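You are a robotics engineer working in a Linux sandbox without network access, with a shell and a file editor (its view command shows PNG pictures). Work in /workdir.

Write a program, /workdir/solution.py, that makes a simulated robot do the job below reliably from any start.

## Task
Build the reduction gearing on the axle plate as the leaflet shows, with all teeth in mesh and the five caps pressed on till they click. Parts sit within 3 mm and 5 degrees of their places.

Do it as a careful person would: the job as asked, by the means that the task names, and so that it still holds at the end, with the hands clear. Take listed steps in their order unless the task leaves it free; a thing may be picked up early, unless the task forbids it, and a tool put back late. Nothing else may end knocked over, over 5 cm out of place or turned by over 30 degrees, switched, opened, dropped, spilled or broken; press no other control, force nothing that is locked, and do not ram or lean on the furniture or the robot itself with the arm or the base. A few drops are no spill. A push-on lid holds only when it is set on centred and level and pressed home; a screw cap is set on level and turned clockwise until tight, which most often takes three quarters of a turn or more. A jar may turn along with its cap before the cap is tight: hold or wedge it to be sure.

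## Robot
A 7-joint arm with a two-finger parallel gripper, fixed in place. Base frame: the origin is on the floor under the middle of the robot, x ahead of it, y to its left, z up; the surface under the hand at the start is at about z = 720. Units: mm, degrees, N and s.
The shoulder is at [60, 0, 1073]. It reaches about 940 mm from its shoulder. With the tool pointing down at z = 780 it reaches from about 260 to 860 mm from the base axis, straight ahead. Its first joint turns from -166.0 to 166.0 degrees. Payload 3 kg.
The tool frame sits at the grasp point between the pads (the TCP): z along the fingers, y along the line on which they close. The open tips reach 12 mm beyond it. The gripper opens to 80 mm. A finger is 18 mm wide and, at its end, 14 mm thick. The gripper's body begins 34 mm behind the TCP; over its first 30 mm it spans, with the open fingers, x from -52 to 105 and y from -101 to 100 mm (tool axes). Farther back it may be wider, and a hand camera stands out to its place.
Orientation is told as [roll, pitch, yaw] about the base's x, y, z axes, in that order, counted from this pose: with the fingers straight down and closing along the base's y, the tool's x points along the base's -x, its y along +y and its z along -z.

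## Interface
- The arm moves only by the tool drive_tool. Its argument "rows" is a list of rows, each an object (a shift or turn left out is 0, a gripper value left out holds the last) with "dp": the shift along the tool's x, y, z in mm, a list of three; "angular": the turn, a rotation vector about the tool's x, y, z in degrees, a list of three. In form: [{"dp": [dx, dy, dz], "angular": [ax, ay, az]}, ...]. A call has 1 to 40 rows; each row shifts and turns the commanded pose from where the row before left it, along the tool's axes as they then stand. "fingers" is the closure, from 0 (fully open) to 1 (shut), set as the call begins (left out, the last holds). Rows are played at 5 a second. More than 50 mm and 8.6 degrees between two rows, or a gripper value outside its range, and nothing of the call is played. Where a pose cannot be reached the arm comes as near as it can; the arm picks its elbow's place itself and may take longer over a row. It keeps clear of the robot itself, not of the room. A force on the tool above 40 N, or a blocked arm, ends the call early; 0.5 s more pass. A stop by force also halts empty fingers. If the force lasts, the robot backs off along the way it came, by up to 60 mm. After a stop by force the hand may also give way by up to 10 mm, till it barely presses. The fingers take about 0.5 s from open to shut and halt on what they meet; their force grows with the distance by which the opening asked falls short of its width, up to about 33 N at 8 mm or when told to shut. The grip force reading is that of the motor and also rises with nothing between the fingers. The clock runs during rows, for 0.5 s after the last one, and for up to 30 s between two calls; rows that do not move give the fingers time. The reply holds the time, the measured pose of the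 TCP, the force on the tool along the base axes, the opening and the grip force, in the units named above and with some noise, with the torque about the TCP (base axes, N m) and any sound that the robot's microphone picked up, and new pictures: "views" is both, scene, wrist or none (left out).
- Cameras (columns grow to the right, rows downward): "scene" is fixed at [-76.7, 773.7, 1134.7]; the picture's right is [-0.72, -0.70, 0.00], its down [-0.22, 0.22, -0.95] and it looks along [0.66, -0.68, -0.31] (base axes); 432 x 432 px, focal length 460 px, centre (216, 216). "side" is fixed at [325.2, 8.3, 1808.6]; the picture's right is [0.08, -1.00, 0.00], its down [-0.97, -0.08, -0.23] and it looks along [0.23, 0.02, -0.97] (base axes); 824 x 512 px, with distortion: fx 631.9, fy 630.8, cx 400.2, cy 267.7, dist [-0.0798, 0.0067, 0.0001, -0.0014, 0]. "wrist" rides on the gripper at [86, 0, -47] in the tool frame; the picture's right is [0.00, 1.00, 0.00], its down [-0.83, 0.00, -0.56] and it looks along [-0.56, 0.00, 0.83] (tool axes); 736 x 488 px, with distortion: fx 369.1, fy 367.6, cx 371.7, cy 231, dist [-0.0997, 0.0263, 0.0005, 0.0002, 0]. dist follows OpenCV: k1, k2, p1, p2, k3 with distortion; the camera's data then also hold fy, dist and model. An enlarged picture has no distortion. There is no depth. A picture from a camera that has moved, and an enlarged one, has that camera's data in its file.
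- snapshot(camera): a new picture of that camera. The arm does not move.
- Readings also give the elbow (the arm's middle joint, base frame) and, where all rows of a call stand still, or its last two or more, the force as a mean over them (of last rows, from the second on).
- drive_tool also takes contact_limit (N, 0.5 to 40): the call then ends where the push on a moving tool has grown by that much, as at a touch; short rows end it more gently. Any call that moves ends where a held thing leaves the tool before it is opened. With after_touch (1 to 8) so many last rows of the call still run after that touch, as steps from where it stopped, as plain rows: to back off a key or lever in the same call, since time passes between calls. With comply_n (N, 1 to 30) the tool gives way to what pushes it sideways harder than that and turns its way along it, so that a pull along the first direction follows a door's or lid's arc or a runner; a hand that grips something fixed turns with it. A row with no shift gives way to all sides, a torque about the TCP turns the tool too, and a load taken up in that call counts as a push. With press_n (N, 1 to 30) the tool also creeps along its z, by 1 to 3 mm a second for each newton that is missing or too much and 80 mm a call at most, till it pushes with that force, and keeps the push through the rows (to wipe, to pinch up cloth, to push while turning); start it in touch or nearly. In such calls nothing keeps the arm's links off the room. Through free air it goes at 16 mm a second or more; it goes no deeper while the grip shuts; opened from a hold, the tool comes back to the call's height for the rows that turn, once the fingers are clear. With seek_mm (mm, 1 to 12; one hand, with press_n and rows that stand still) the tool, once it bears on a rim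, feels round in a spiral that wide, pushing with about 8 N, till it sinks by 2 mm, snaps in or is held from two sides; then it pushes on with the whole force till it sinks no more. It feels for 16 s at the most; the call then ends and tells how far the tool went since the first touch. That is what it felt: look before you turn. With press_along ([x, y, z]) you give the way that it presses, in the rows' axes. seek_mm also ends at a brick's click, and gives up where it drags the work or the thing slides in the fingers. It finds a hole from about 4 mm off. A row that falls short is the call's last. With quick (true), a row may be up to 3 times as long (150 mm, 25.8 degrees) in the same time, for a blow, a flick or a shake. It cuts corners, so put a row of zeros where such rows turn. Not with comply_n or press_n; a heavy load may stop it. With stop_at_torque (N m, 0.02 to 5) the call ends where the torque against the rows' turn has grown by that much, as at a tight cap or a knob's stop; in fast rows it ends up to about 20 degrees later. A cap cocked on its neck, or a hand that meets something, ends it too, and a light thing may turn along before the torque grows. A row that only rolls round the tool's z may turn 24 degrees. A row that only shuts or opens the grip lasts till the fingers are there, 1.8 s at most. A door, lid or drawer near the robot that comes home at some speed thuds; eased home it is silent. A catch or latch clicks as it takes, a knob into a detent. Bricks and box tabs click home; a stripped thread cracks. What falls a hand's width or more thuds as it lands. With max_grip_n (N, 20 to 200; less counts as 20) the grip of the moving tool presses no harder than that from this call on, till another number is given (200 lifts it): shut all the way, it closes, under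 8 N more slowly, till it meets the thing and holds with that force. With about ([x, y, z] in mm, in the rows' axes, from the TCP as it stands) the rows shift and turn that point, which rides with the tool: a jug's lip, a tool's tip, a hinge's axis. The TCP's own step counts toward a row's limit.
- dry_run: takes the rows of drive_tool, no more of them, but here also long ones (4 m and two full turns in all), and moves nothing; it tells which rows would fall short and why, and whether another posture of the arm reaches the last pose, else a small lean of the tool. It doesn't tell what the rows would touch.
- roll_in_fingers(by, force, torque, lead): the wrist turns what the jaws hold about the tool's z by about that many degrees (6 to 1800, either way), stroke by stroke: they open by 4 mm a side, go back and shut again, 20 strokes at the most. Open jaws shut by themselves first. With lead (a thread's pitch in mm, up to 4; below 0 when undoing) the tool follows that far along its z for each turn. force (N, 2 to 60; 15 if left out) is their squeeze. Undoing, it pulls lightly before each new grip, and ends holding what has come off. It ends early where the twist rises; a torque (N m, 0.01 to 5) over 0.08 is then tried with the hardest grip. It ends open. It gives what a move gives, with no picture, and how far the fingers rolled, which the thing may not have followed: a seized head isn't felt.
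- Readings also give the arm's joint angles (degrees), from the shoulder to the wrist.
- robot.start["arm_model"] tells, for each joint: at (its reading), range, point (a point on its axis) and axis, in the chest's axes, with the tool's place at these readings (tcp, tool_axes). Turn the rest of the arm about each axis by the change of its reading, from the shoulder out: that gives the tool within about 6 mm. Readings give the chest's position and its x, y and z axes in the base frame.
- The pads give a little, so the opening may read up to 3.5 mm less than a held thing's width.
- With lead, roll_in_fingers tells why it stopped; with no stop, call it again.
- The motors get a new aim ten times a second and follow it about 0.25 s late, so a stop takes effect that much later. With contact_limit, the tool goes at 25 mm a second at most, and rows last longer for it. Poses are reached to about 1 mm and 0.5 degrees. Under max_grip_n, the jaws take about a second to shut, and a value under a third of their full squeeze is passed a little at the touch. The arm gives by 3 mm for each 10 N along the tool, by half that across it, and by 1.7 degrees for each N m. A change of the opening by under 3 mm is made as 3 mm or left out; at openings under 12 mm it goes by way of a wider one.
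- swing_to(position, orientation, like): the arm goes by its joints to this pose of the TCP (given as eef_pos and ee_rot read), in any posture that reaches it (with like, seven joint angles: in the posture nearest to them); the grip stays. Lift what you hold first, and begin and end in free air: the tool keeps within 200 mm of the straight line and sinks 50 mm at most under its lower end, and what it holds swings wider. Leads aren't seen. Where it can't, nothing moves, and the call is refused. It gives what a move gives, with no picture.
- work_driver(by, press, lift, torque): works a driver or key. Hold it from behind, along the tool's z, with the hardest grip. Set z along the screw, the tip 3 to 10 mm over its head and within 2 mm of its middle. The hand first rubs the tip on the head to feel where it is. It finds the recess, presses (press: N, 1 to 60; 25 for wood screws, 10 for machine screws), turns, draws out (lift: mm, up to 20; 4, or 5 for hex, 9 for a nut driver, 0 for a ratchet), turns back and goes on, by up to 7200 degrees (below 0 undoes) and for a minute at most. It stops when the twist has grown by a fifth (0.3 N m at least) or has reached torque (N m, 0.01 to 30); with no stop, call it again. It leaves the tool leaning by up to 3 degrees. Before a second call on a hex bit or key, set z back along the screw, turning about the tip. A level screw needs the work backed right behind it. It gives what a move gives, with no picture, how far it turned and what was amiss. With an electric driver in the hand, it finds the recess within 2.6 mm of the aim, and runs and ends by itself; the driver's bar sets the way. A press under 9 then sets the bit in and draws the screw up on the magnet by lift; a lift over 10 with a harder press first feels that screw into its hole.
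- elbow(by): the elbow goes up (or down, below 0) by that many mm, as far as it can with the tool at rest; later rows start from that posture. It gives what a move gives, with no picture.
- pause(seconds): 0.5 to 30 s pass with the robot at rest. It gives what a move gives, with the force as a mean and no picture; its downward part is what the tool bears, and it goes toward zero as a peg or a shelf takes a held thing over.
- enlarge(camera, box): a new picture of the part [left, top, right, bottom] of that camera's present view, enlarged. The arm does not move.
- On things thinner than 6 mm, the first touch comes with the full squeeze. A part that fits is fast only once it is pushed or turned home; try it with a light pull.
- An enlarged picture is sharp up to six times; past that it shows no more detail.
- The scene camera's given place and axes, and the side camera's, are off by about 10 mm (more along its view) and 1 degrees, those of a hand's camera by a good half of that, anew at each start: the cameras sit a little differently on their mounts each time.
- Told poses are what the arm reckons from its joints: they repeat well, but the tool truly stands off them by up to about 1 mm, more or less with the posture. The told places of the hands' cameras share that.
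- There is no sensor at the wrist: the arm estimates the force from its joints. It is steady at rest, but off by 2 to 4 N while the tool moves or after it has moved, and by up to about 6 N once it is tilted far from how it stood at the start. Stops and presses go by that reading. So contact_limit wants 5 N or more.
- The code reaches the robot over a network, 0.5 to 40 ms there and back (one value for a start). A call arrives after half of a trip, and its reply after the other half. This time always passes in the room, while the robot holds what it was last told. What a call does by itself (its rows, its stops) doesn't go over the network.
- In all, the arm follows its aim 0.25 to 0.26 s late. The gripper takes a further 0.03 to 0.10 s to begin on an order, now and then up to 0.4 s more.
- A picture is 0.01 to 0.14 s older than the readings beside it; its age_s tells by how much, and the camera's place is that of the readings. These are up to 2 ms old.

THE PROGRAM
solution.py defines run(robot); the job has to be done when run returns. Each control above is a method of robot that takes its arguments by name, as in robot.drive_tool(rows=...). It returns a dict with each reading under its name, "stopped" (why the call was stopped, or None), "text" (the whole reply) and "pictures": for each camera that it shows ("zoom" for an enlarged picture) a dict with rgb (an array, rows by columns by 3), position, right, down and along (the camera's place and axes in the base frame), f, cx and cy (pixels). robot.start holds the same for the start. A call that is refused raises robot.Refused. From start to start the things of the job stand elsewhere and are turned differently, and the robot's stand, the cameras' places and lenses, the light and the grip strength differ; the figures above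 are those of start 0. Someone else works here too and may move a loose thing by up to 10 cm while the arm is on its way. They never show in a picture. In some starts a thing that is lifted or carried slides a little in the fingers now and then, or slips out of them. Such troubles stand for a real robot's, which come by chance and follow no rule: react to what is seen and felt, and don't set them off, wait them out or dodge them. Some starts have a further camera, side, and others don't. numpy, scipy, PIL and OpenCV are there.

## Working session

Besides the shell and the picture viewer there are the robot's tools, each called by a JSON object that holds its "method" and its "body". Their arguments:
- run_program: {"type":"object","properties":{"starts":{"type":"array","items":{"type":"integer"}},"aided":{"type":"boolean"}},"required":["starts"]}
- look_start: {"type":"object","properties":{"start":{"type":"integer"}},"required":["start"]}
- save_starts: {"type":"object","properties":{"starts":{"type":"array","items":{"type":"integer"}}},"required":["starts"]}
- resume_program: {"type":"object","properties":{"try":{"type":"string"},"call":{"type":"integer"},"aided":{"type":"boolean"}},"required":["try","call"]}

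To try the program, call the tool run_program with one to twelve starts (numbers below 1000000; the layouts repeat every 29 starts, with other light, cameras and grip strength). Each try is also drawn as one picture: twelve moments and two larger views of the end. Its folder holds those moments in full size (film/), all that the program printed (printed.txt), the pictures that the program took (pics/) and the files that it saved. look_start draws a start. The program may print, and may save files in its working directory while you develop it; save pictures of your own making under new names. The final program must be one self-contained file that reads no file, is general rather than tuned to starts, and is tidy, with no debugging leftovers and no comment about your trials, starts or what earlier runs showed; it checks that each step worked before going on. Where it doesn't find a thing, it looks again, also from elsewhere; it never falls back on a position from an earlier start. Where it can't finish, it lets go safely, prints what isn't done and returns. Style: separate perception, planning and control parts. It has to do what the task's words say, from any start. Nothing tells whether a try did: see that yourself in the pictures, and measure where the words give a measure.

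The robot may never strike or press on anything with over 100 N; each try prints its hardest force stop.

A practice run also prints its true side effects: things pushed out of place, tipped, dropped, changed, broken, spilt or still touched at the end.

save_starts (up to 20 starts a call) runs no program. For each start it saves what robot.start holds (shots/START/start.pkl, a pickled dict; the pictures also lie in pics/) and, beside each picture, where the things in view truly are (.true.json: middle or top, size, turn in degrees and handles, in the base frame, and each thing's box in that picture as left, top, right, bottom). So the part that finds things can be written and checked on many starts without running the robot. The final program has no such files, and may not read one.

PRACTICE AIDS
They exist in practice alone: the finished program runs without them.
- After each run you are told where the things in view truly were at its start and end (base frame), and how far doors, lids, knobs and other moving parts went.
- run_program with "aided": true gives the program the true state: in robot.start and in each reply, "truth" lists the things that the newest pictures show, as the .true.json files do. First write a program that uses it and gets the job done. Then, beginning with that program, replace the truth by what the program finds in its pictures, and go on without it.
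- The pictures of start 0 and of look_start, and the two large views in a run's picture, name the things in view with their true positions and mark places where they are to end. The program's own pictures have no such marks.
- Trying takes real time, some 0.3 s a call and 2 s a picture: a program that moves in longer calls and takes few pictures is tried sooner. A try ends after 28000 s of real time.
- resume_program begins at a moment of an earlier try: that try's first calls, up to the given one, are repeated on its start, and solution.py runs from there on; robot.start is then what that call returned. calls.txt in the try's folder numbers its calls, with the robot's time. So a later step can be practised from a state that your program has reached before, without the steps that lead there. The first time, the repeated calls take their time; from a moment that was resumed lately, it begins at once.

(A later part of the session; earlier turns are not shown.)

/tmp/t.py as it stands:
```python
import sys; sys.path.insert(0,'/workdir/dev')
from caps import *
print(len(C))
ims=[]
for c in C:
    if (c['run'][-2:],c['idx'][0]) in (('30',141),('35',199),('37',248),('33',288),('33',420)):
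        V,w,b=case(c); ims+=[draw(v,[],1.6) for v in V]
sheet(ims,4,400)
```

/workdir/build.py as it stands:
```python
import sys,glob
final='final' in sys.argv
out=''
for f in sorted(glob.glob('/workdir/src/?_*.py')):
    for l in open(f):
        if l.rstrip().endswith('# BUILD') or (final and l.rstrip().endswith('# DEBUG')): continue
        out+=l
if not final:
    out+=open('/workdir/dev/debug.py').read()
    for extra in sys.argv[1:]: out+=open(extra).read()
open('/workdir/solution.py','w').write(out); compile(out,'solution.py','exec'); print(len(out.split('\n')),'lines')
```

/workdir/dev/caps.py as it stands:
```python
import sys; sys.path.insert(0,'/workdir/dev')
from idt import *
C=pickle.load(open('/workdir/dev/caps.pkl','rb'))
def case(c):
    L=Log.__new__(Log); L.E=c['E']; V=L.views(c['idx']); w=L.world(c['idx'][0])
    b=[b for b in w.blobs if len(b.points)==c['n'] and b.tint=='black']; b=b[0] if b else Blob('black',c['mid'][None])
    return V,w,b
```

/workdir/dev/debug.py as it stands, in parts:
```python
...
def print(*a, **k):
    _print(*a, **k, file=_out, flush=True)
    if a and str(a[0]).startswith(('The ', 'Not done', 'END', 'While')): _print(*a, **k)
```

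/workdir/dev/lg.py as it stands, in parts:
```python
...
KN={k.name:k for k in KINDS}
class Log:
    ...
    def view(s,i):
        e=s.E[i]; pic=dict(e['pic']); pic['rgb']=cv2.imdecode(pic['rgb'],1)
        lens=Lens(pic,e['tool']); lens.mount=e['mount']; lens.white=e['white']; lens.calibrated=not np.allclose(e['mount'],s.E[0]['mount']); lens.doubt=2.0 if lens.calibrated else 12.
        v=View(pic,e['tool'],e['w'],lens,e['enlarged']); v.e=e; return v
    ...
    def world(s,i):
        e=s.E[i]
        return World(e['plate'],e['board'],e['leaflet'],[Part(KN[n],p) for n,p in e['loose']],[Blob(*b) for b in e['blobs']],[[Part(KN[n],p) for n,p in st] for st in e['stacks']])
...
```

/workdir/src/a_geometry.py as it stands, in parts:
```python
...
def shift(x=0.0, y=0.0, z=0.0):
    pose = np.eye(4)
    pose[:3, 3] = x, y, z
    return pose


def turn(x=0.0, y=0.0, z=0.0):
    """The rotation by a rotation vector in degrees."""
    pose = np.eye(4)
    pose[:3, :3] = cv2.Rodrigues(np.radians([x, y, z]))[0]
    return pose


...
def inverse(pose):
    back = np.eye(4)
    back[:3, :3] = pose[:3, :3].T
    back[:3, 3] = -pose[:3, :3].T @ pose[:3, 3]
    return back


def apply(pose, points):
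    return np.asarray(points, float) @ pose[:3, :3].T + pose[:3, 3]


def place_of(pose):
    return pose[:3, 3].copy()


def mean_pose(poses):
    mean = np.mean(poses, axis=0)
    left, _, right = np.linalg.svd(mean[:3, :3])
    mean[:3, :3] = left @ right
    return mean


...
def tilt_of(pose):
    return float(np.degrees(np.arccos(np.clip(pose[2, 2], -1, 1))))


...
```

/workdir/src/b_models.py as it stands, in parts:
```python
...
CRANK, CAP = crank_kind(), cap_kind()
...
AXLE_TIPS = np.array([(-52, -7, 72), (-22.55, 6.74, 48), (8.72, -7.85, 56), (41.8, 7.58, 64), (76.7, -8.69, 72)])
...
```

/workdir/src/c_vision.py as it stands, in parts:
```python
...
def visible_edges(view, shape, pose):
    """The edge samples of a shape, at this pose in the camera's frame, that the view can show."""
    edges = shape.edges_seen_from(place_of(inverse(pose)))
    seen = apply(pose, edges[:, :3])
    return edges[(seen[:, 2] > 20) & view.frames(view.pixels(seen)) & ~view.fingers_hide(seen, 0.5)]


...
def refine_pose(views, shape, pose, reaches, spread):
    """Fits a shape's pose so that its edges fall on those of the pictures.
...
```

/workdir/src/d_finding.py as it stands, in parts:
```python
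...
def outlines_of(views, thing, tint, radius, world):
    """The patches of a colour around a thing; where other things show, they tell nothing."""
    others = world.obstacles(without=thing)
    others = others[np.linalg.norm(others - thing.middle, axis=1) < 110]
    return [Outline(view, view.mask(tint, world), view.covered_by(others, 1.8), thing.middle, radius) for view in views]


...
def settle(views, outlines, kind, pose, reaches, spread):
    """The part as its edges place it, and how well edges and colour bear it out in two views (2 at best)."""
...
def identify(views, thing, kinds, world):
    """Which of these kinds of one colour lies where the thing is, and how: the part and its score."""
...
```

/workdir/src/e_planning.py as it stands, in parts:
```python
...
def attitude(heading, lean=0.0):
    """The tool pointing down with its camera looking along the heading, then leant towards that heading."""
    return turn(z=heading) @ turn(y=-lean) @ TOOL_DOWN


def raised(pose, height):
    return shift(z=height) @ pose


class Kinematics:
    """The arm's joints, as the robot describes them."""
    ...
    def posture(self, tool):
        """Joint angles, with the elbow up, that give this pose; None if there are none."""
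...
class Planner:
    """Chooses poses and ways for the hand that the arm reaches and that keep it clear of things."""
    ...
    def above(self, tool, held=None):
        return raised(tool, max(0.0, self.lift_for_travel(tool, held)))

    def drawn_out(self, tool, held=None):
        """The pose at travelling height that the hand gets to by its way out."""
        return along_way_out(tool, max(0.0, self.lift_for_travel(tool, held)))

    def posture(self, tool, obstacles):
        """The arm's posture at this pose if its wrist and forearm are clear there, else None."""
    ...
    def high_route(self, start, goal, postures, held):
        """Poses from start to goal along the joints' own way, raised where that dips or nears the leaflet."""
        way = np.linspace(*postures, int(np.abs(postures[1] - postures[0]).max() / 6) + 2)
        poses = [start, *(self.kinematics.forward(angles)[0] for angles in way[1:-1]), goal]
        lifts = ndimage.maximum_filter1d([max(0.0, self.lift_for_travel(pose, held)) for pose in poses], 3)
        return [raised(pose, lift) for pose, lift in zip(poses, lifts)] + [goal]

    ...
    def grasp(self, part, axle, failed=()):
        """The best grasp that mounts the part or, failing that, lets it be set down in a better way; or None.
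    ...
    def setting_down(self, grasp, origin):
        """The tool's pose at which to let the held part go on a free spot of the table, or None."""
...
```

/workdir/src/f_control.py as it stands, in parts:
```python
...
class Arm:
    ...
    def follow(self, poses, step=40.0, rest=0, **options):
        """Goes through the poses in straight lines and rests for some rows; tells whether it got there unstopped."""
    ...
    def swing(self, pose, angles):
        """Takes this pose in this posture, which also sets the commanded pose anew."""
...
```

View /workdir/pics/a.png

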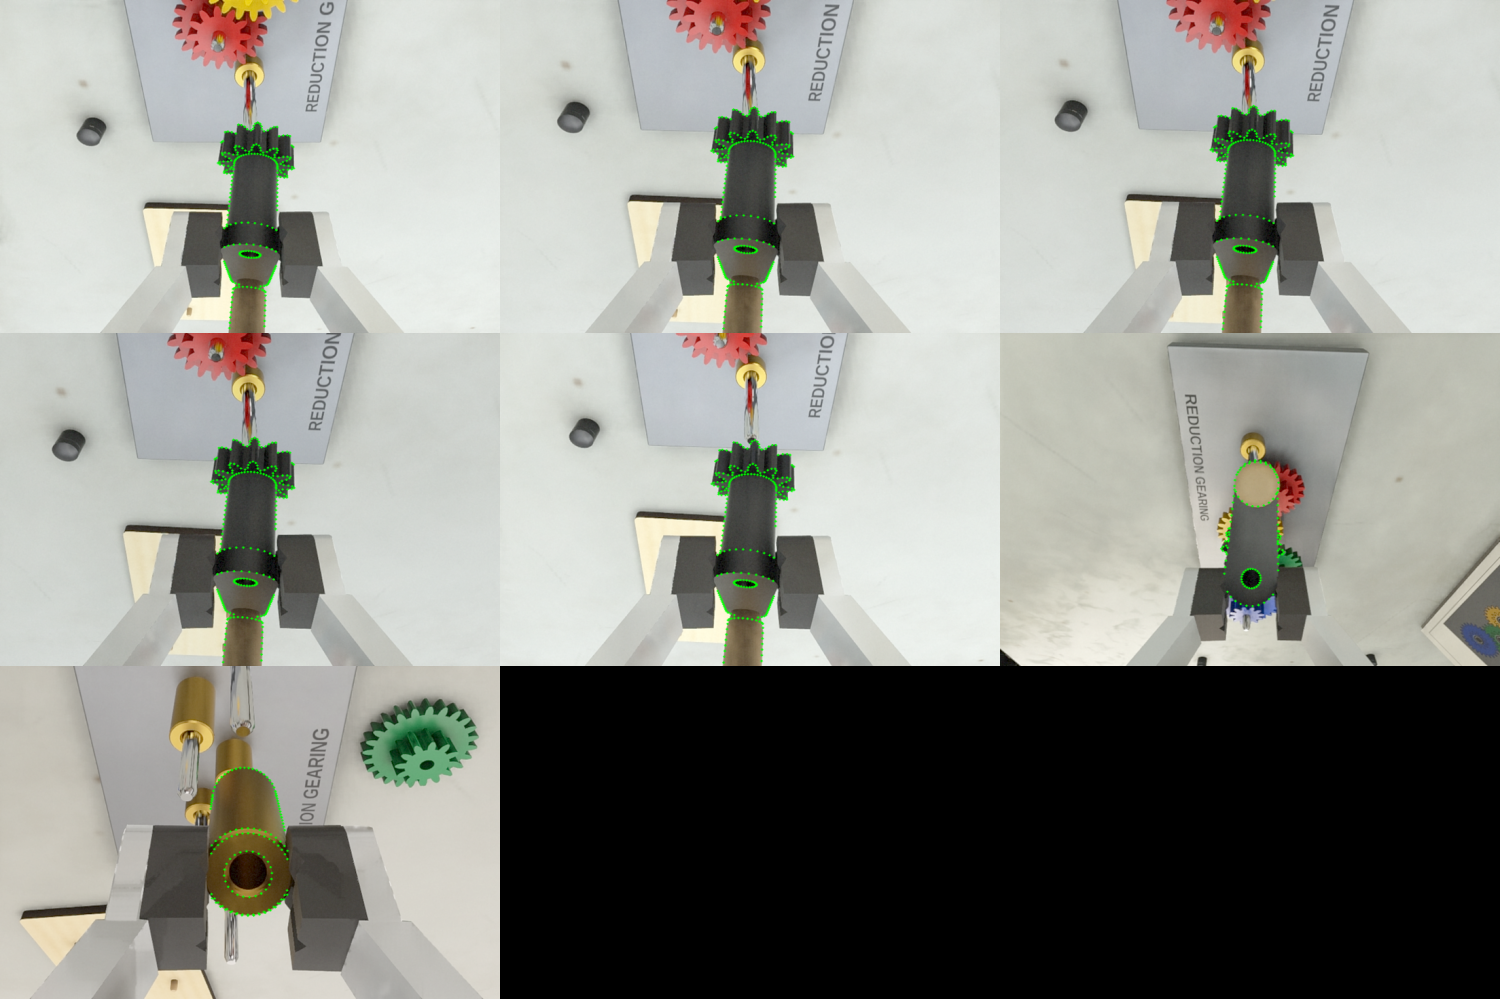

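```bash
cd /workdir && sed -i "s/L.E=c\['E'\];/L.E={0:dict(mount=np.eye(4)),**c['E']};/" dev/caps.py && python /tmp/t.py
```

```text
61
```

View /workdir/pics/a.png

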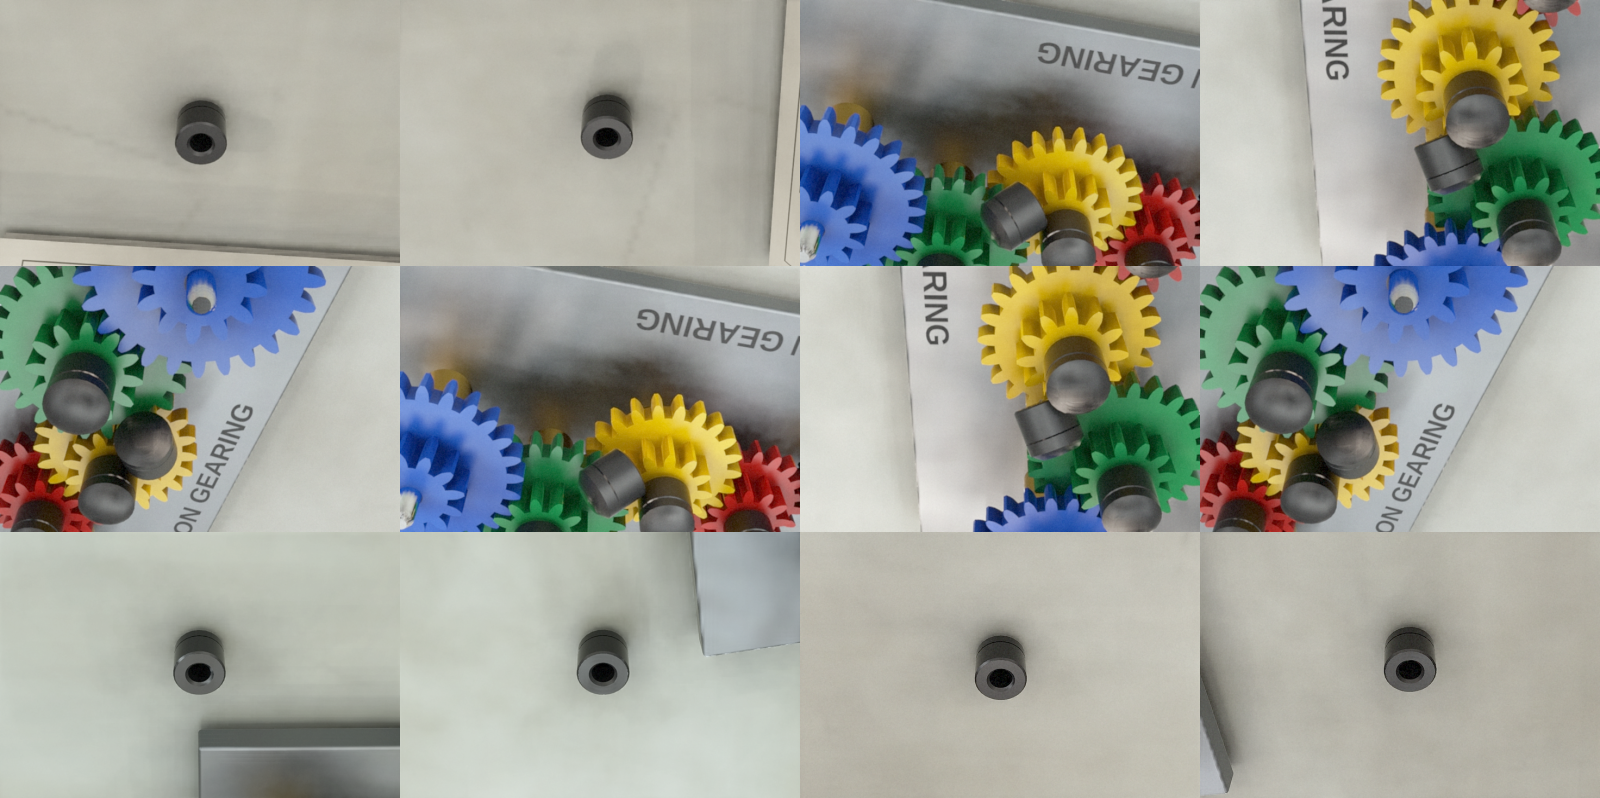

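```bash
cd /workdir && for s in 35 37 42 33 39; do echo == $s; grep -n -B3 -A2 "STOP" runs/020_start$s/out.txt | cut -c1-230 | head -40; done; grep -n -m1 -B12 -A6 "can't take" runs/020_start35/out.txt | cut -c1-260
```

```text
== 35
78-#92   pregrasp [0.08 0.09 0.  ] -0.0 1.91
79-  grip 13.9 [-0.49 -0.64 -0.01]
80-  set down [433. 302. 746.] [  6.3 -60.   26.4] 20 0.3
81:  STOP stopped in row 22: the held thing left the tool; the commanded pose is now the measured one [432.2, 302.2, 838.6] [-2.0, -0.2, -1.7]
82-The long spacer for axle 4: the long spacer is no longer between the fingers; looking again.
83-STEP long spacer 3
--
533-The axle cap for axle 2: it doesn't go down its axle; looking again.
534-STEP axle cap 1
535-  set down [583. -83. 733.] [ 0.2  0.  13. ] 1 0.6
536:  STOP stopped in row 21: the held thing left the tool; the commanded pose is now the measured one [592.7, -48.7, 825.8] [0.5, 2.0, 0.3]
537-  HEARD thud [592.7, -48.7, 825.8] 2942.5
538-The axle cap for axle 2: the axle cap is no longer between the fingers; looking again.
--
872-  grasp True 4.6 33 [ 0.   0.  13.8] 0 8.7
873-#720   pregrasp [1.5  0.46 0.  ] -0.0 1.75
874-  grip 13.9 [ 0.26  0.05 -0.7 ]
875:  STOP stopped in row 22: the held thing left the tool; the commanded pose is now the measured one [605.1, 2.9, 792.7] [0.2, -2.0, 1.2]
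876-The axle cap for axle 2: the axle cap is no longer between the fingers; looking again.
877-STEP axle cap 1
== 37
19-  grasp True 6.0 34 [ 0.   0.  13.8] 0 6.7
20-#54   pregrasp [0.16 0.57 0.  ] -0.0 1.94
21-  grip 14.1 [ 0.18  0.39 -0.3 ]
22:  STOP stopped in row 7: the held thing left the tool; the commanded pose is now the measured one [522.5, 75.9, 771.4] [-3.2, -1.6, -1.4]
23-The short spacer for axle 1: the short spacer is no longer between the fingers; looking again.
24-STEP short spacer 0
--
27-  grasp True 6.0 34 [ 0.   0.  13.8] 0 6.7
28-#72   pregrasp [0.27 0.61 0.  ] -0.0 1.94
29-  grip 15.0 [-0.16 -0.11 -0.8 ]
30:  STOP stopped in row 6: the held thing left the tool; the commanded pose is now the measured one [527.5, 79.5, 770.4] [-3.5, 0.5, -2.3]
31-The short spacer for axle 1: the short spacer is no longer between the fingers; looking again.
32-STEP short spacer 0
--
771-STEP axle cap 3
772-  set down [ 572. -137.  733.] [ 0.7  0.  13. ] 0 1.6
773-#648   held [-0.05 -0.04  0.03] [-0. -0. -0.] 0.82 14.1
774:  STOP stopped in row 21: the held thing left the tool; the commanded pose is now the measured one [572.7, -137.3, 746.3] [-3.1, -1.8, 1.2]
775-The axle cap for axle 4: the axle cap is no longer between the fingers; looking again.
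776-STEP axle cap 3
--
906-  set down [ 572. -137.  733.] [ 0.8  0.  13. ] 0 1.9
907-#752   held [-0.02 -0.03  0.02] [-0.  0. -0.] 0.85 13.8
908-   at [ 0.2 -0.  -0.1]
909:  STOP stopped in row 1: the force on the tool passed its limit at 40 N (the readings are from after the stop); the c [572.2, -136.9, 732.2] [-5.0, 0.9, -1.2]
910-#753 #754 inspect black 267 [ 573. -137.  728.] 2 ('axle cap', array([ 572.5, -136.7,  728.3]), 722.5, 0) 1.79
911-#767 #768 #769 plate [604.2 101.9 720.7] -91.96 0.58
--
1236-STEP axle cap 3
1237-  set down [ 572. -137.  733.] [ 0.3  0.  13. ] 0 0.9
1238-#1012   held [-0.02 -0.04  0.03] [0. 0. 0.] 0.82 13.8
1239:  STOP stopped in row 24: the force on the tool passed its limit at 40 N (the readings are from after the stop); the  [572.1, -137.0, 734.1] [-4.5, 1.1, -3.4]
1240-   at [ 0.2 -0.   1.1]
1241-#1013 #1014 inspect black 267 [ 573. -137.  728.] 2 ('axle cap', array([ 572.1, -136.9,  728.2]), 722.4, 0) 1.81
== 42
40-#62   pregrasp [ 0.87 -1.17 -0.  ] 0.0 1.9
41-  grip 15.0 [-0.25  0.01  0.47]
42-  set down [548. 131. 737.] [  0.4 -42.   17.3] 2 0.0
43:  STOP stopped in row 29: the held thing left the tool; the commanded pose is now the measured one [673.9, 153.7, 834.1] [1.7, 1.7, 0.3]
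44-The short spacer for axle 2: the short spacer is no longer between the fingers; looking again.
45-STEP short spacer 1
--
1450-The axle cap for axle 4: it doesn't go down its axle; looking again.
1451-  set down [ 567. -226.  733.] [ 0.   0.  13.2] 0 0.0
1452-#1342   held [0.01 0.01 1.41] [0. 0. 0.] 0.87 13.6
1453:  STOP stopped in row 24: the force on the tool passed its limit at 40 N (the readings are from after the stop); the  [566.7, -225.3, 734.7] [1.0, 0.0, 1.1]
1454-   at [-0.3  0.3  1.5]
1455-#1343 #1344 inspect black 267 [ 567. -225.  727.] 2 ('axle cap', array([ 566.7, -224.1,  726.2]), 720.4, 0) 1.82
== 33
== 39
119-  grasp True 6.8 45.3 [ 0.   0.  19.6] 0 5.9
120-#153   pregrasp [ 0.23 -0.13 -0.  ] -0.0 1.83
121-  grip 26.2 [-0.24 -0.11 -0.6 ]
122:  STOP stopped in row 19: the held thing left the tool; the commanded pose is now the measured one [557.7, 36.8, 765.8] [-1.3, -0.9, 2.1]
123-The green gear for axle 4: the green gear is no longer between the fingers; looking again.
124-STEP green gear 3
872-  grasp True 4.6 33 [ 0.   0.  13.8] 0 8.7
873-#720   pregrasp [1.5  0.46 0.  ] -0.0 1.75
874-  grip 13.9 [ 0.26  0.05 -0.7 ]
875-  STOP stopped in row 22: the held thing left the tool; the commanded pose is now the measured one [605.1, 2.9, 792.7] [0.2, -2.0, 1.2]
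876-The axle cap for axle 2: the axle cap is no longer between the fingers; looking again.
877-STEP axle cap 1
878-#733 #734 #735 plate [602.7 143.2 719.8] -85.63 0.7
879-#736 #737 inspect black 150 [640.  -9. 729.] 2 ('axle cap', array([640.4,  -9.6, 727.4]), 727.1, 87) 1.48
880-  grasp False 21.1 22.0 [ 1.5  0.  17.7] 40 2.6
881-#738   pregrasp [-0.29 -0.44  0.  ] -0.0 1.55
882-  grip 13.7 [0.11 0.04 0.96]
883-  set down [608. -87. 737.] [ 0.5 34.  17.2] 6 0.0
884:The axle cap for axle 2: the arm can't take a pose: it found no way there; nothing moved; looking again.
885-STEP axle cap 1
886-  set down [608. -87. 737.] [ 0.5 34.  17.2] 6 0.0
887-The axle cap for axle 2: the arm can't take a pose: it found no way there; nothing moved; looking again.
888-STEP axle cap 1
889-  set down [608. -87. 737.] [ 0.5 34.  17.2] 6 0.0
890-The axle cap for axle 2: the arm can't take a pose: it found no way there; nothing moved; looking again.
```

```bash
cd /workdir && for d in runs/018_* runs/019_*; do grep -A4 "no longer between" $d/out.txt | grep -E "no longer between|inspect" | cut -c1-150 | sed "s|^|${d:5} |"; done | head -60
```

```text
018_start11 The long spacer for axle 4: the long spacer is no longer between the fingers; looking again.
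018_start11 #93 #94 inspect yellow 432 [606. 224. 739.] 2 ('long spacer', array([607.1, 224.3, 736.3]), 723.3, 0) 1.87
018_start11 The axle cap for axle 1: the axle cap is no longer between the fingers; looking again.
018_start11 The axle cap for axle 1: the axle cap is no longer between the fingers; looking again.
018_start11 #248 #249 inspect black 259 [768. 120. 731.] 2 ('axle cap', array([770.9, 121.3, 730.7]), 730.6, 89) 1.53
018_start11 #250 #251 #252 inspect black 51 [ 690. -462.  737.] 3 ('axle cap', array([ 695.4, -457.7,  737.8]), 732.0, 0) 0.29
018_start13 The short spacer for axle 2: the short spacer is no longer between the fingers; looking again.
018_start13 #78 #79 #80 inspect yellow 2322 [ 607. -409.  741.] 3 ('yellow gear', array([ 617.8, -420.2,  725.9]), 718.4, 0) 1.47
018_start13 #81 #82 inspect yellow 69 [753. 205. 734.] 2 ('short spacer', array([754.7, 205.4, 733.3]), 733.3, 90) 1.54
018_start13 The green gear for axle 4: the green gear is no longer between the fingers; looking again.
018_start13 #130 #131 inspect blue 2577 [777. -65. 740.] 2 ('blue gear', array([791.3, -67.8, 726.8]), 719.3, 0) 1.7
018_start13 #132 #133 inspect green 2398 [ 713. -145.  740.] 2 ('green gear', array([ 719.8, -146.6,  726.3]), 733.8, 180) 1.71
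018_start3 The long spacer for axle 4: the long spacer is no longer between the fingers; looking again.
018_start3 #140 #141 inspect yellow 401 [333. 181. 733.] 2 ('long spacer', array([334. , 181.5, 730.5]), 730.6, 90) 1.66
018_start3 The axle cap for axle 2: the axle cap is no longer between the fingers; looking again.
018_start3 The axle cap for axle 2: the axle cap is no longer between the fingers; looking again.
018_start3 #447 #448 #449 inspect black 329 [421. 257. 783.] 3 ('axle cap', array([419.1, 265.2, 781.7]), 778.4, 56) 0.21
018_start3 #450 #451 #452 inspect black 307 [530. 253. 752.] 3 ('axle cap', array([529.9, 262.2, 734.4]), 728.6, 0) 0.17
018_start5 The short spacer for axle 2: the short spacer is no longer between the fingers; looking again.
018_start5 #96 #97 inspect yellow 262 [ 272. -257.  735.] 2 ('short spacer', array([ 272.1, -259.2,  730.8]), 725.8, 0) 1.62
018_start5 The short spacer for axle 2: the short spacer is no longer between the fingers; looking again.
018_start5 #114 #115 inspect yellow 238 [ 545. -280.  733.] 2 ('short spacer', array([ 546.1, -280.9,  729.6]), 724.6, 0) 1.9
018_start5 The short spacer for axle 2: the short spacer is no longer between the fingers; looking again.
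018_start5 #144 #145 inspect yellow 114 [576. 113. 747.] 2 ('short spacer', array([576. , 115.2, 744.8]), 744.8, 90) 1.64
018_start6 The hand crank for axle 1: the hand crank is no longer between the fingers; looking again.
018_start6 #112 #113 #114 inspect black 3117 [723. 309. 740.] 3 ('hand crank', array([728.3, 314.5, 735.2]), 735.3, 110) 0.52
018_start6 #115 #116 #117 inspect black 1017 [578.  91. 750.] 3 ('hand crank', array([592.8, 101.7, 733.6]), 715.1, 34) 0.27
019_start11 The long spacer for axle 4: the long spacer is no longer between the fingers; looking again.
019_start11 #101 #102 #103 inspect yellow 685 [ 347. -433.  771.] 3 ('long spacer', array([ 349.5, -465.4,  732. ]), 719.0, 2) 0.32
019_start11 #104 #105 inspect yellow 361 [585. 226. 739.] 2 ('long spacer', array([585.6, 226.2, 733.4]), 720.4, 0) 1.91
019_start11 The red gear for axle 2: the red gear is no longer between the fingers; looking again.
019_start11 #130 #131 inspect red 1379 [649. 109. 737.] 2 ('red gear', array([656. , 109.1, 727.5]), 720.0, 0) 1.7
019_start12 The red gear for axle 2: the red gear is no longer between the fingers; looking again.
019_start12 #108 #109 inspect red 1300 [685. 132. 735.] 2 ('red gear', array([692.2, 131.5, 727.5]), 720.0, 0) 1.82
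019_start14 The axle cap for axle 4: the axle cap is no longer between the fingers; looking again.
019_start14 #146 #147 inspect black 159 [ 595. -280.  730.] 2 ('axle cap', array([ 595. , -280.4,  726.1]), 720.3, 0) 1.89
019_start2 The short spacer for axle 1: the short spacer is no longer between the fingers; looking again.
019_start2 #70 #71 inspect yellow 174 [485.  56. 730.] 2 ('short spacer', array([485.7,  56.4, 724.9]), 719.9, 0) 1.91
019_start2 The hand crank for axle 1: the hand crank is no longer between the fingers; looking again.
019_start2 #181 #182 inspect black 1723 [458. 255. 739.] 2 ('hand crank', array([468. , 263.7, 730.3]), 734.8, 99) 1.47
019_start2 The hand crank for axle 1: the hand crank is no longer between the fingers; looking again.
019_start2 #202 #203 inspect black 1474 [578. 198. 764.] 2 ('hand crank', array([580.4, 206. , 761.3]), 733.3, 0) 1.36
019_start2 The axle cap for axle 1: the axle cap is no longer between the fingers; looking again.
019_start2 #225 #226 inspect black 126 [ 388. -109.  729.] 2 ('axle cap', array([ 388. , -109.1,  726.4]), 720.6, 0) 1.88
019_start5 The extra long spacer for axle 5: the extra long spacer is no longer between the fingers; looking again.
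019_start5 #108 #109 inspect yellow 546 [532. 306. 734.] 2 ('extra long spacer', array([534.9, 307.8, 727.2]), 726.5, 88) 1.61
019_start5 The hand crank for axle 1: the hand crank is no longer between the fingers; looking again.
019_start5 #245 #246 inspect black 1560 [499. -93. 737.] 2 ('hand crank', array([491.8, -97. , 730.3]), 734.7, 99) 1.56
019_start5 The axle cap for axle 4: the axle cap is no longer between the fingers; looking again.
019_start5 #284 #285 inspect black 178 [782. -47. 729.] 2 ('axle cap', array([784.2, -47.7, 726.8]), 721.0, 0) 1.79
019_start6 The medium spacer for axle 3: the medium spacer is no longer between the fingers; looking again.
019_start6 #84 #85 inspect yellow 268 [483. 133. 732.] 2 ('medium spacer', array([484.2, 133.5, 727. ]), 727.0, 90) 1.71
019_start9 The medium spacer for axle 3: the medium spacer is no longer between the fingers; looking again.
019_start9 #78 #79 inspect yellow 267 [549.  37. 733.] 2 ('medium spacer', array([549.7,  37. , 729.1]), 720.1, 0) 1.92
019_start9 The long spacer for axle 4: the long spacer is no longer between the fingers; looking again.
019_start9 #100 #101 #102 inspect yellow 543 [ 623. -602.  736.] 3 ('long spacer', array([ 633.8, -616.2,  734.9]), 722.3, 15) 0.31
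019_start9 #103 #104 inspect yellow 398 [639. -40. 746.] 2 ('long spacer', array([642. , -39.6, 740.4]), 740.4, 90) 1.77
019_start9 The blue gear for axle 5: the blue gear is no longer between the fingers; looking again.
019_start9 #144 #145 inspect blue 2446 [751.  68. 738.] 2 ('blue gear', array([763.9,  69.9, 727.4]), 719.9, 0) 1.89
```

```bash
cd /workdir && cat dev/ed.py; cat > dev/lean.py <<'E'

def _main(b):
    arm, pl, K = b.arm, b.planner, b.planner.kinematics
    print(K.low, K.high)
    def go(goal, step):
        like = K.posture(goal)
        if like is None: print('   none'); return False
        arm.follow(pl.high_route(arm.aim, goal, (arm.angles, like), None), step=step)
        print('   plan', like.round(), 'is', arm.angles.round(), 'off', (place_of(arm.tool) - place_of(goal)).round(1))
        return True
    for radius, heading, lean in ((555, 0, 34), (555, 0, 50), (450, 0, 34), (450, 30, 30), (650, 20, 50), (555, -30, 40), (500, 170, -40), (555, 90, 50), (555, 0, -60)):
        print(radius, heading, lean)
        up = shift(60 + radius, 0, 900) @ attitude(heading)
        try: arm.swing(up, K.posture(up))
        except Setback as s: print('  up refused', s)
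        goal = shift(60 + radius, -60, 835) @ attitude(heading - 6, lean)
        if not go(goal, 12): continue
        arm.follow([raised(goal, -15), goal], step=1); print('   later', arm.angles.round())
        try:
            arm.swing(goal, K.posture(goal)); print('   swung', arm.angles.round())
        except Setback as s:
            print('  refused', s)
        go(up, 30)
E
python build.py dev/lean.py
```

```text
def sub(p,a,b):
    p='/workdir/'+p; s=open(p).read(); assert s.count(a)>=1,(p,a); open(p,'w').write(s.replace(a,b))
def between(p,a,z,b):
    """replace from the start of a up to (not including) z"""
    p='/workdir/'+p; s=open(p).read(); assert s.count(a)==1,(p,a,s.count(a)); i=s.index(a); j=s.index(z,i+len(a)) if z else len(s); open(p,'w').write(s[:i]+b+s[j:])
A,B,C,D,P,F,G=['src/'+n for n in ('a_geometry.py','b_models.py','c_vision.py','d_finding.py','e_planning.py','f_control.py','g_job.py')]
2120 lines
```

{"method": "run_program", "body": {"starts": [0], "aided": true}}

```text
start 0: the program ran to its end; ended at 98 s after 30 calls; force stops 0; side effects: none; picture: runs/021_start0/film.png
truly, at the start (base frame, mm): axle plate middle [517.0, 14.0, 756.0], turned 168.0 degrees; short spacer middle [457.0, 301.0, 725.0], turned 34.0 degrees; short spacer middle [799.0, 397.0, 725.0], turned 0.0 degrees; medium spacer middle [399.0, 217.0, 729.0], turned -32.0 degrees; long spacer middle [732.0, 316.0, 733.0], turned -176.0 degrees; extra long spacer middle [712.0, 257.0, 737.0], turned 126.0 degrees; hand crank middle [473.0, 458.0, 749.0], turned -24.0 degrees; red gear middle [655.0, -162.0, 727.0], turned 102.0 degrees; yellow gear middle [540.0, -154.0, 727.0], turned -30.0 degrees; green gear middle [669.0,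 -278.0, 727.0], turned -170.0 degrees; blue gear middle [690.0, 133.0, 727.0], turned 33.0 degrees; axle cap middle [563.0, 163.0, 727.0], turned -93.0 degrees; axle cap middle [760.0, 87.0, 727.0], turned 95.0 degrees; axle cap middle [707.0, -128.0, 727.0], turned 36.0 degrees; axle cap middle [701.0, -54.0, 727.0], turned -43.0 degrees; axle cap middle [535.0, 126.0, 727.0], turned 49.0 degrees
truly, at the end (base frame, mm): axle plate middle [517.0, 14.0, 756.0], turned 168.0 degrees; short spacer middle [457.0, 301.0, 725.0], turned 34.0 degrees; short spacer middle [799.0, 397.0, 725.0], turned 0.0 degrees; medium spacer middle [399.0, 217.0, 729.0], turned -32.0 degrees; long spacer middle [732.0, 316.0, 733.0], turned -176.0 degrees; extra long spacer middle [712.0, 257.0, 737.0], turned 126.0 degrees; hand crank middle [473.0, 458.0, 749.0], turned -24.0 degrees; red gear middle [655.0, -162.0, 727.0], turned 102.0 degrees; yellow gear middle [540.0, -154.0, 727.0], turned -30.0 degrees; green gear middle [669.0, -278.0, 727.0], turned -170.0 degrees; blue gear middle [690.0, 133.0, 727.0], turned 33.0 degrees; axle cap middle [563.0, 163.0, 727.0], turned -93.0 degrees; axle cap middle [760.0, 87.0, 727.0], turned 95.0 degrees; axle cap middle [707.0, -128.0, 727.0], turned 36.0 degrees; axle cap middle [701.0, -54.0, 727.0], turned -43.0 degrees; axle cap middle [535.0, 126.0, 727.0], turned 49.0 degrees
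END left 15 views 0 real 45 cpu 1
```

```bash
cd /workdir && cat runs/021_start0/out.txt
```

```text
[-156.  -91. -156.   31. -156.  -25. -201.] [156.  91. 156. 166. 156. 171. 111.]
555 0 34
   plan [ -7.  27.   0. 142.   0. -23.  -0.] is [ -7.  27.   2. 142.   2. -23.  -2.] off [-0.3  0.2  0.5]
   later [ -7.  27.   1. 142.   2. -23.  -2.]
   swung [ -7.  27.   1. 142.   2. -23.  -2.]
   plan [ -0.  15.  -0. 126.  -0.  39.  -0.] is [  0.  15.  -0. 126.  -0.  39.   0.] off [0.  0.4 0. ]
555 0 50
   none
450 0 34
   none
450 30 30
   plan [  -6.   12.    3.  144.  107.   13. -131.] is [ -10.   12.    6.  144.  106.   13. -132.] off [-0.4 -0.3 -0.2]
   later [ -10.   12.    6.  144.  106.   13. -131.]
   swung [  -6.   12.    3.  144.  106.   14. -131.]
   plan [ -0.   1.  -0. 147.  -0.  32. -30.] is [  4.   1.  -4. 147.  -0.  32. -30.] off [-0.4 -0.2 -0.3]
650 20 50
   plan [  -9.   34.    5.  111.  134.   18. -149.] is [-61.  68.  66. 122.  34. -32. -92.] off [0.  0.9 0.2]
   later [-60.  66.  64. 122.  32. -32. -88.]
   swung [  -8.   34.    4.  111.  133.   18. -149.]
   plan [ -0.  29.   0. 104.  -0.  47. -20.] is [ 18.  31. -20. 104.  14.  48. -29.] off [0.1 0.2 0.1]
555 -30 40
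   none
500 170 -40
   none
555 90 50
   plan [ -20.   32.    1.  114.   56.   63. -143.] is [ -31.   33.   13.  115.   51.   59. -140.] off [ 0.1 -0.5  0.3]
   later [ -31.   33.   13.  115.   50.   59. -140.]
   swung [ -21.   32.    3.  115.   56.   63. -143.]
   plan [ -0.  15.   0. 126.  -0.  39. -90.] is [  9.  16.  -9. 126.   4.  39. -92.] off [0.4 0.6 0.4]
555 0 -60
   plan [ -6.  64.  -0.  56.  -0. 120.  -0.] is [ -5.  64.  -2.  57.   1. 119.  -1.] off [ 0.4 -0.1  0.4]
   later [ -5.  64.  -2.  57.   1. 119.  -1.]
   swung [ -5.  64.  -2.  57.   1. 119.  -1.]
   plan [ -0.  15.  -0. 126.  -0.  39.  -0.] is [ -3.  15.   3. 126.  -1.  39.   1.] off [-0.5  0.3  0.7]
END left 15 views 0 real 45 cpu 1
```

```bash
cd /workdir && cat > /tmp/t.py <<'E'
import sys; sys.path.insert(0,'/workdir/dev')
from lg import *
L=Log('020_start35'); w=L.world(738); v=L.view(738); K=Kinematics(L.start); P=Planner(K,w,v.lens)
print(K.posture(v.tool), v.tool.round(3).tolist())
part=min(w.loose,key=lambda p:np.linalg.norm(p.middle-(640,-9,727)))
g=P.grasp(part,1); w.loose.remove(part)
t=P.setting_down(g,place_of(v.tool)); a=P.above(t,g); print(K.posture(t),K.posture(a),a.round(3).tolist(), K.posture(P.drawn_out(v.tool,g)))
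E
OMP_NUM_THREADS=1 python /tmp/t.py
```

```text
[ 3.19816977 62.80437445 -0.2491997  64.64733934 -9.63622092 98.81878119 -7.63307938] [[-0.666, -0.245, -0.704, 648.25], [-0.139, 0.969, -0.206, -5.843], [0.733, -0.04, -0.679, 771.941], [0.0, 0.0, 0.0, 1.0]]
  grasp False 21.1 22.0 [ 1.5  0.  17.7] 40 2.6
[ -11.93785809   38.03152627    4.94874536  119.47045148  119.24013328   15.10710521 -146.38924623] [  -9.05571758   23.88478357    3.38437849  128.14537622  101.64882741   13.80511976 -125.5729796 ] [[-0.774, -0.358, 0.522, 608.167], [-0.297, 0.934, 0.2, -86.721], [-0.559, 0.0, -0.829, 828.3], [0.0, 0.0, 0.0, 1.0]] [  3.43447173  56.18735465  -0.22772636  67.75135252  -9.5968218  102.31496898  -8.02373068]
```

```bash
cd /workdir && cat > dev/lean.py <<'E'

def _main(b):
    arm, pl, K = b.arm, b.planner, b.planner.kinematics
    def go(goal, step):
        like = K.posture(goal)
        arm.follow(pl.high_route(arm.aim, goal, (arm.angles, like), None), step=step)
        print('   plan', like.round(), 'is', arm.angles.round(), 'off', (place_of(arm.tool) - place_of(goal)).round(1))
    def sw(goal, like=None):
        try:
            arm.swing(goal, K.posture(goal) if like is None else like); print('   swung', arm.angles.round())
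        except Setback as s:
            print('  refused', s)
    a = raised(mean_pose([np.array([[-0.666, -0.245, -0.704, 648.25], [-0.139, 0.969, -0.206, -5.843], [0.733, -0.04, -0.679, 771.941], [0.0, 0.0, 0.0, 1.0]])]), 70)
    goal = mean_pose([np.array([[-0.774, -0.358, 0.522, 608.167], [-0.297, 0.934, 0.2, -86.721], [-0.559, 0.0, -0.829, 828.3], [0.0, 0.0, 0.0, 1.0]])])
    go(a, 40); sw(a); go(goal, 12); sw(goal); sw(goal, arm.angles)
    up = shift(*place_of(goal) + (0, 0, 100)) @ attitude(0)
    sw(up); go(up, 30); sw(up); sw(goal)
E
python build.py dev/lean.py
```

```text
2114 lines
```

{"method": "run_program", "body": {"starts": [35], "aided": true}}

```text
start 35: the program ran to its end; ended at 26 s after 10 calls; force stops 0; side effects: none; picture: runs/022_start35/film.png
truly, at the start (base frame, mm): axle plate middle [602.0, 143.0, 756.0], turned -86.0 degrees; short spacer middle [540.0, 443.0, 727.0], turned 77.0 degrees; short spacer middle [461.0, 156.0, 725.0], turned 22.0 degrees; medium spacer middle [797.0, 236.0, 729.0], turned 171.0 degrees; long spacer middle [566.0, 293.0, 733.0], turned -28.0 degrees; extra long spacer middle [512.0, 54.0, 737.0], turned 130.0 degrees; hand crank middle [754.0, 340.0, 749.0], turned -42.0 degrees; red gear middle [734.0, -141.0, 727.0], turned -98.0 degrees; yellow gear middle [724.0, 25.0, 727.0], turned 0.0 degrees; green gear middle [674.0, -251.0, 727.0], turned 5.0 degrees; blue gear middle [744.0, 151.0, 727.0], turned -130.0 degrees; axle cap middle [783.0, -50.0, 727.0], turned -4.0 degrees; axle cap middle [700.0, 306.0, 727.0], turned 80.0 degrees; axle cap middle [422.0, -87.0, 727.0], turned -12.0 degrees; axle cap middle [752.0, -62.0, 727.0], turned -88.0 degrees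; axle cap middle [533.0, -97.0, 727.0], turned 36.0 degrees
truly, at the end (base frame, mm): axle plate middle [602.0, 143.0, 756.0], turned -86.0 degrees; short spacer middle [540.0, 443.0, 727.0], turned 77.0 degrees; short spacer middle [461.0, 156.0, 725.0], turned 22.0 degrees; medium spacer middle [797.0, 236.0, 729.0], turned 171.0 degrees; long spacer middle [566.0, 293.0, 733.0], turned -28.0 degrees; extra long spacer middle [512.0, 54.0, 737.0], turned 130.0 degrees; hand crank middle [754.0, 340.0, 749.0], turned -42.0 degrees; red gear middle [734.0, -141.0, 727.0], turned -98.0 degrees; yellow gear middle [724.0, 25.0, 727.0], turned 0.0 degrees; green gear middle [674.0, -251.0, 727.0], turned 5.0 degrees; blue gear middle [744.0, 151.0, 727.0], turned -130.0 degrees; axle cap middle [783.0, -50.0, 727.0], turned -4.0 degrees; axle cap middle [700.0, 306.0, 727.0], turned 80.0 degrees; axle cap middle [422.0, -87.0, 727.0], turned -12.0 degrees; axle cap middle [752.0, -62.0, 727.0], turned -88.0 degrees; axle cap middle [533.0, -97.0, 727.0], turned 36.0 degrees
END left 15 views 0 real 14 cpu 0
```

```bash
cd /workdir && cat runs/022_start35/out.txt
```

```text
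   plan [  3.  55.  -0.  68. -10. 103.  -8.] is [ 12.  56. -14.  68.  -1. 102. -14.] off [-0.   0.6 -0.6]
   swung [  3.  55.  -0.  68. -10. 103.  -8.]
   plan [  -9.   24.    3.  128.  102.   14. -126.] is [ -64.   45.   62.  129.   76.  -17. -121.] off [ 0.4 -0.5  0.6]
   swung [  -8.   24.    2.  128.  102.   14. -126.]
   swung [  -8.   24.    2.  128.  102.   14. -126.]
   swung [ -7.  12.  -2. 125.   1.  42. -10.]
   plan [ -9.  12.  -0. 126.  -0.  42.  -9.] is [ -8.  12.  -2. 125.   1.  42. -10.] off [0.  0.1 0. ]
   swung [ -7.  12.  -2. 125.   1.  42. -10.]
   swung [  -8.   24.    2.  128.  101.   14. -125.]
END left 15 views 0 real 14 cpu 0
```

```bash
cd /workdir && cat > /tmp/t.py <<'E'
import sys; sys.path.insert(0,'/workdir/dev')
from caps import *
def evidence(V,pose):
    tot=0
    for v in V:
        seen,sup=refine_pose([v],CAP.shape,pose,(0.9,0.5),(0.5,0.5,0.5,0,0,0))
        tot+=sup*len(visible_edges(v,CAP.shape,inverse(v.camera)@seen))
    return tot
for c in C[::2]+[c for c in C if 20<c['t']['tilt']<170]:
    V,w,b=case(c); p,s=identify(V,b,[CAP],w)
    O=outlines_of(V,b,'black',CAP.shape.radius+16,w)
    f=p.pose@shift(z=12)@turn(x=180)
    q,s2=settle(V,O,CAP,f,(1.5,1.0,0.7,0.5),(5,5,5,20,20,20))
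    print(c['run'],c['idx'][0],c['t']['tilt'],'|',round(tilt_of(p.pose)),round(s,2),round(evidence(V,p.pose)),'|',round(tilt_of(q.pose)),round(s2,2),round(evidence(V,q.pose)))
E
OMP_NUM_THREADS=1 python /tmp/t.py
```

```text
020_start30 44 0 | 0 1.83 207 | 180 1.6 194
020_start30 48 0 | 0 1.87 211 | 180 1.65 195
020_start30 52 0 | 0 1.89 214 | 180 1.67 198
020_start30 234 180 | 0 1.79 191 | 179 1.86 257
020_start30 494 180 | 0 1.79 190 | 179 1.9 262
020_start33 59 0 | 0 1.73 210 | 179 1.56 203
020_start33 63 0 | 0 1.73 211 | 180 1.57 200
020_start33 161 0 | 0 1.82 210 | 178 1.6 192
020_start33 420 58 | 3 0.51 157 | 177 0.47 185
020_start35 42 0 | 0 1.78 216 | 180 1.58 204
020_start35 50 0 | 0 1.83 216 | 180 1.61 202
020_start35 199 180 | 0 1.79 187 | 180 1.89 255
020_start35 340 180 | 0 1.79 189 | 180 1.88 253
020_start35 495 180 | 0 1.78 186 | 180 1.89 254
020_start37 38 0 | 0 1.92 217 | 180 1.73 214
020_start37 44 0 | 0 1.89 217 | 180 1.73 218
020_start37 50 0 | 0 1.92 219 | 179 1.7 212
020_start37 285 180 | 0 1.81 195 | 180 1.87 253
020_start37 545 180 | 0 1.81 196 | 179 1.85 249
020_start37 701 180 | 0 1.8 191 | 178 1.79 236
020_start37 1013 180 | 0 1.81 197 | 180 1.86 251
020_start39 47 0 | 0 1.86 207 | 179 1.66 203
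020_start39 51 0 | 0 1.85 205 | 180 1.66 200
020_start39 252 0 | 1 1.42 272 | 179 1.3 276
020_start39 286 0 | 1 1.43 184 | 179 1.28 181
020_start42 40 0 | 0 1.8 197 | 180 1.59 185
020_start42 44 0 | 0 1.76 201 | 179 1.04 131
020_start42 52 0 | 0 1.77 198 | 179 1.53 183
020_start42 301 0 | 0 1.87 208 | 180 1.67 200
020_start42 624 0 | 0 1.83 205 | 179 1.58 187
020_start42 1343 0 | 0 1.81 204 | 180 1.64 201
020_start33 288 58 | 1 0.46 147 | 178 0.48 175
020_start33 420 58 | 3 0.51 157 | 177 0.47 185
020_start35 736 87 | 87 1.48 234 | 95 1.29 191
```

```bash
cd /workdir && cat > dev/slim2.py <<'E'
# plate inspections in which a loose small part truly lies over the plate
import sys,re; sys.path.insert(0,'/workdir/dev')
from idt import *
out=[]
for run in sys.argv[1:]:
    try: L=Log(run)
    except Exception as e: continue
    seen=[]
    for l in open(L.dir+'/out.txt'):
        m=re.match(r'((?:#\d+ ){3})plate',l)
        if not m: continue
        idx=[int(x[1:]) for x in m[1].split()]
        if idx[-1]+1>=len(L.E): continue
        w=L.world(idx[-1]+1); T={}
        for i in range(max(0,idx[0]-12),idx[-1]+1):
            for t in L.E[i].get('truth') or []:
                if t['name'] in KN and 'centre' in t: T[(t['name'],tuple(t['centre']))]=t
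        on=[]
        for t in T.values():
            c=apply(inverse(w.plate),t['centre'])
            if not KN[t['name']].teeth and abs(c[0])<112 and abs(c[1])<57 and np.linalg.norm(AXLE_TIPS[:,:2]-c[:2],axis=1).min()>3: on.append(t)
        key=[(t['name'],t['centre']) for t in on]
        if on and key not in seen:
            seen.append(key); print(run,idx,[(t['name'],apply(inverse(w.plate),t['centre']).round(),t['tilt']) for t in on])
            E={i:dict(L.E[i]) for i in range(idx[0]-12,idx[-1]+1)}
            for e in E.values(): e['plate']=w.plate
            out.append(dict(run=run,idx=idx,on=on,E=E,start=L.start))
    del L
pickle.dump(out,open('/workdir/dev/onplate.pkl','wb'))
E
OMP_NUM_THREADS=1 python dev/slim2.py $(ls runs | grep -E "^0(18|19|20)")
```

```text
018_start11 [139, 140, 141] [('axle cap', array([ -5.,  -9., 128.]), 0), ('axle cap', array([  6.,  12., 127.]), 0), ('axle cap', array([ 20., -16., 128.]), 0)]
018_start11 [190, 191, 192] [('axle cap', array([ -6.,  -9., 131.]), 0), ('axle cap', array([  5.,  13., 131.]), 0), ('axle cap', array([ 19., -16., 131.]), 0)]
018_start11 [214, 215, 216] [('axle cap', array([ -5.,  -9., 131.]), 0), ('axle cap', array([  6.,  12., 131.]), 0), ('axle cap', array([ 19., -16., 131.]), 0)]
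018_start11 [269, 270, 271] [('axle cap', array([ -5.,  -9., 131.]), 0), ('axle cap', array([  6.,  12., 131.]), 0), ('axle cap', array([ 19., -15., 131.]), 0)]
018_start3 [234, 235, 236] [('axle cap', array([-14., -13., 141.]), 2), ('axle cap', array([  4.,  26., 141.]), 3), ('axle cap', array([ 27., -25., 141.]), 2)]
018_start3 [273, 274, 275] [('axle cap', array([-20.,  11., 304.]), 12), ('axle cap', array([-17., -16., 143.]), 2), ('axle cap', array([  3.,  24., 143.]), 2), ('axle cap', array([ 26., -27., 144.]), 2)]
018_start3 [291, 292, 293] [('axle cap', array([-13., -13., 144.]), 0), ('axle cap', array([  4.,  22., 144.]), 0), ('axle cap', array([ 24., -23., 144.]), 0)]
018_start3 [390, 391, 392] [('axle cap', array([-16., -15., 144.]), 4), ('axle cap', array([  3.,  23., 143.]), 4), ('axle cap', array([ 25., -26., 144.]), 4)]
018_start5 [70, 71, 72] [('short spacer', array([-45., -57., 303.]), 14), ('short spacer', array([-88.,  37., 302.]), 10), ('short spacer', array([ 12., -29., 138.]), 0), ('short spacer', array([ 36.,   9., 138.]), 0), ('short spacer', array([-22.,   1., 138.]), 0)]
018_start5 [141, 142, 143] [('short spacer', array([15.,  1., 19.]), 90)]
018_start7 [116, 117, 118] [('short spacer', array([-32.,  -4., 299.]), 10), ('short spacer', array([ 12., -15., 123.]), 0), ('short spacer', array([ 20.,   2., 122.]), 0), ('short spacer', array([ -3.,  -3., 122.]), 0)]
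018_start7 [134, 135, 136] [('short spacer', array([-102.,  -25.,  299.]), 10), ('short spacer', array([ 12., -15., 122.]), 0), ('short spacer', array([ 20.,   2., 123.]), 0), ('short spacer', array([ -3.,  -3., 122.]), 0)]
018_start7 [152, 153, 154] [('short spacer', array([ 12., -15., 122.]), 0), ('short spacer', array([ 21.,   2., 123.]), 0), ('short spacer', array([ -3.,  -4., 122.]), 0)]
018_start7 [172, 173, 174] [('short spacer', array([-31.,  -5., 299.]), 10), ('short spacer', array([ 12., -15., 122.]), 0), ('short spacer', array([ 22.,   2., 123.]), 0), ('short spacer', array([ -3.,  -4., 123.]), 0)]
018_start7 [190, 191, 192] [('short spacer', array([-101.,  -25.,  299.]), 10), ('short spacer', array([ 12., -16., 123.]), 0), ('short spacer', array([ 22.,   2., 123.]), 0), ('short spacer', array([ -3.,  -4., 123.]), 0)]
019_start9 [97, 98, 99] [('long spacer', array([104.,   1.,  20.]), 90)]
020_start33 [82, 83, 84] [('short spacer', array([-78., -34.,  18.]), 0)]
020_start33 [114, 115, 116] [('medium spacer', array([ -2., -14.,  22.]), 0)]
020_start33 [202, 203, 204] [('axle cap', array([20., -3., 53.]), 98)]
020_start33 [237, 238, 239] [('axle cap', array([ 27., -13.,  52.]), 58)]
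020_start39 [110, 111, 112] [('medium spacer', array([  7., -41.,  22.]), 0)]
020_start42 [240, 241, 242] [('axle cap', array([57., -6., 61.]), 5)]
020_start42 [315, 316, 317] [('axle cap', array([59., -5., 60.]), 0)]
020_start42 [443, 444, 445] [('axle cap', array([58., -6., 59.]), 3)]
020_start42 [510, 511, 512] [('axle cap', array([59., -6., 60.]), 0)]
020_start42 [638, 639, 640] [('axle cap', array([59., -6., 59.]), 3)]
```

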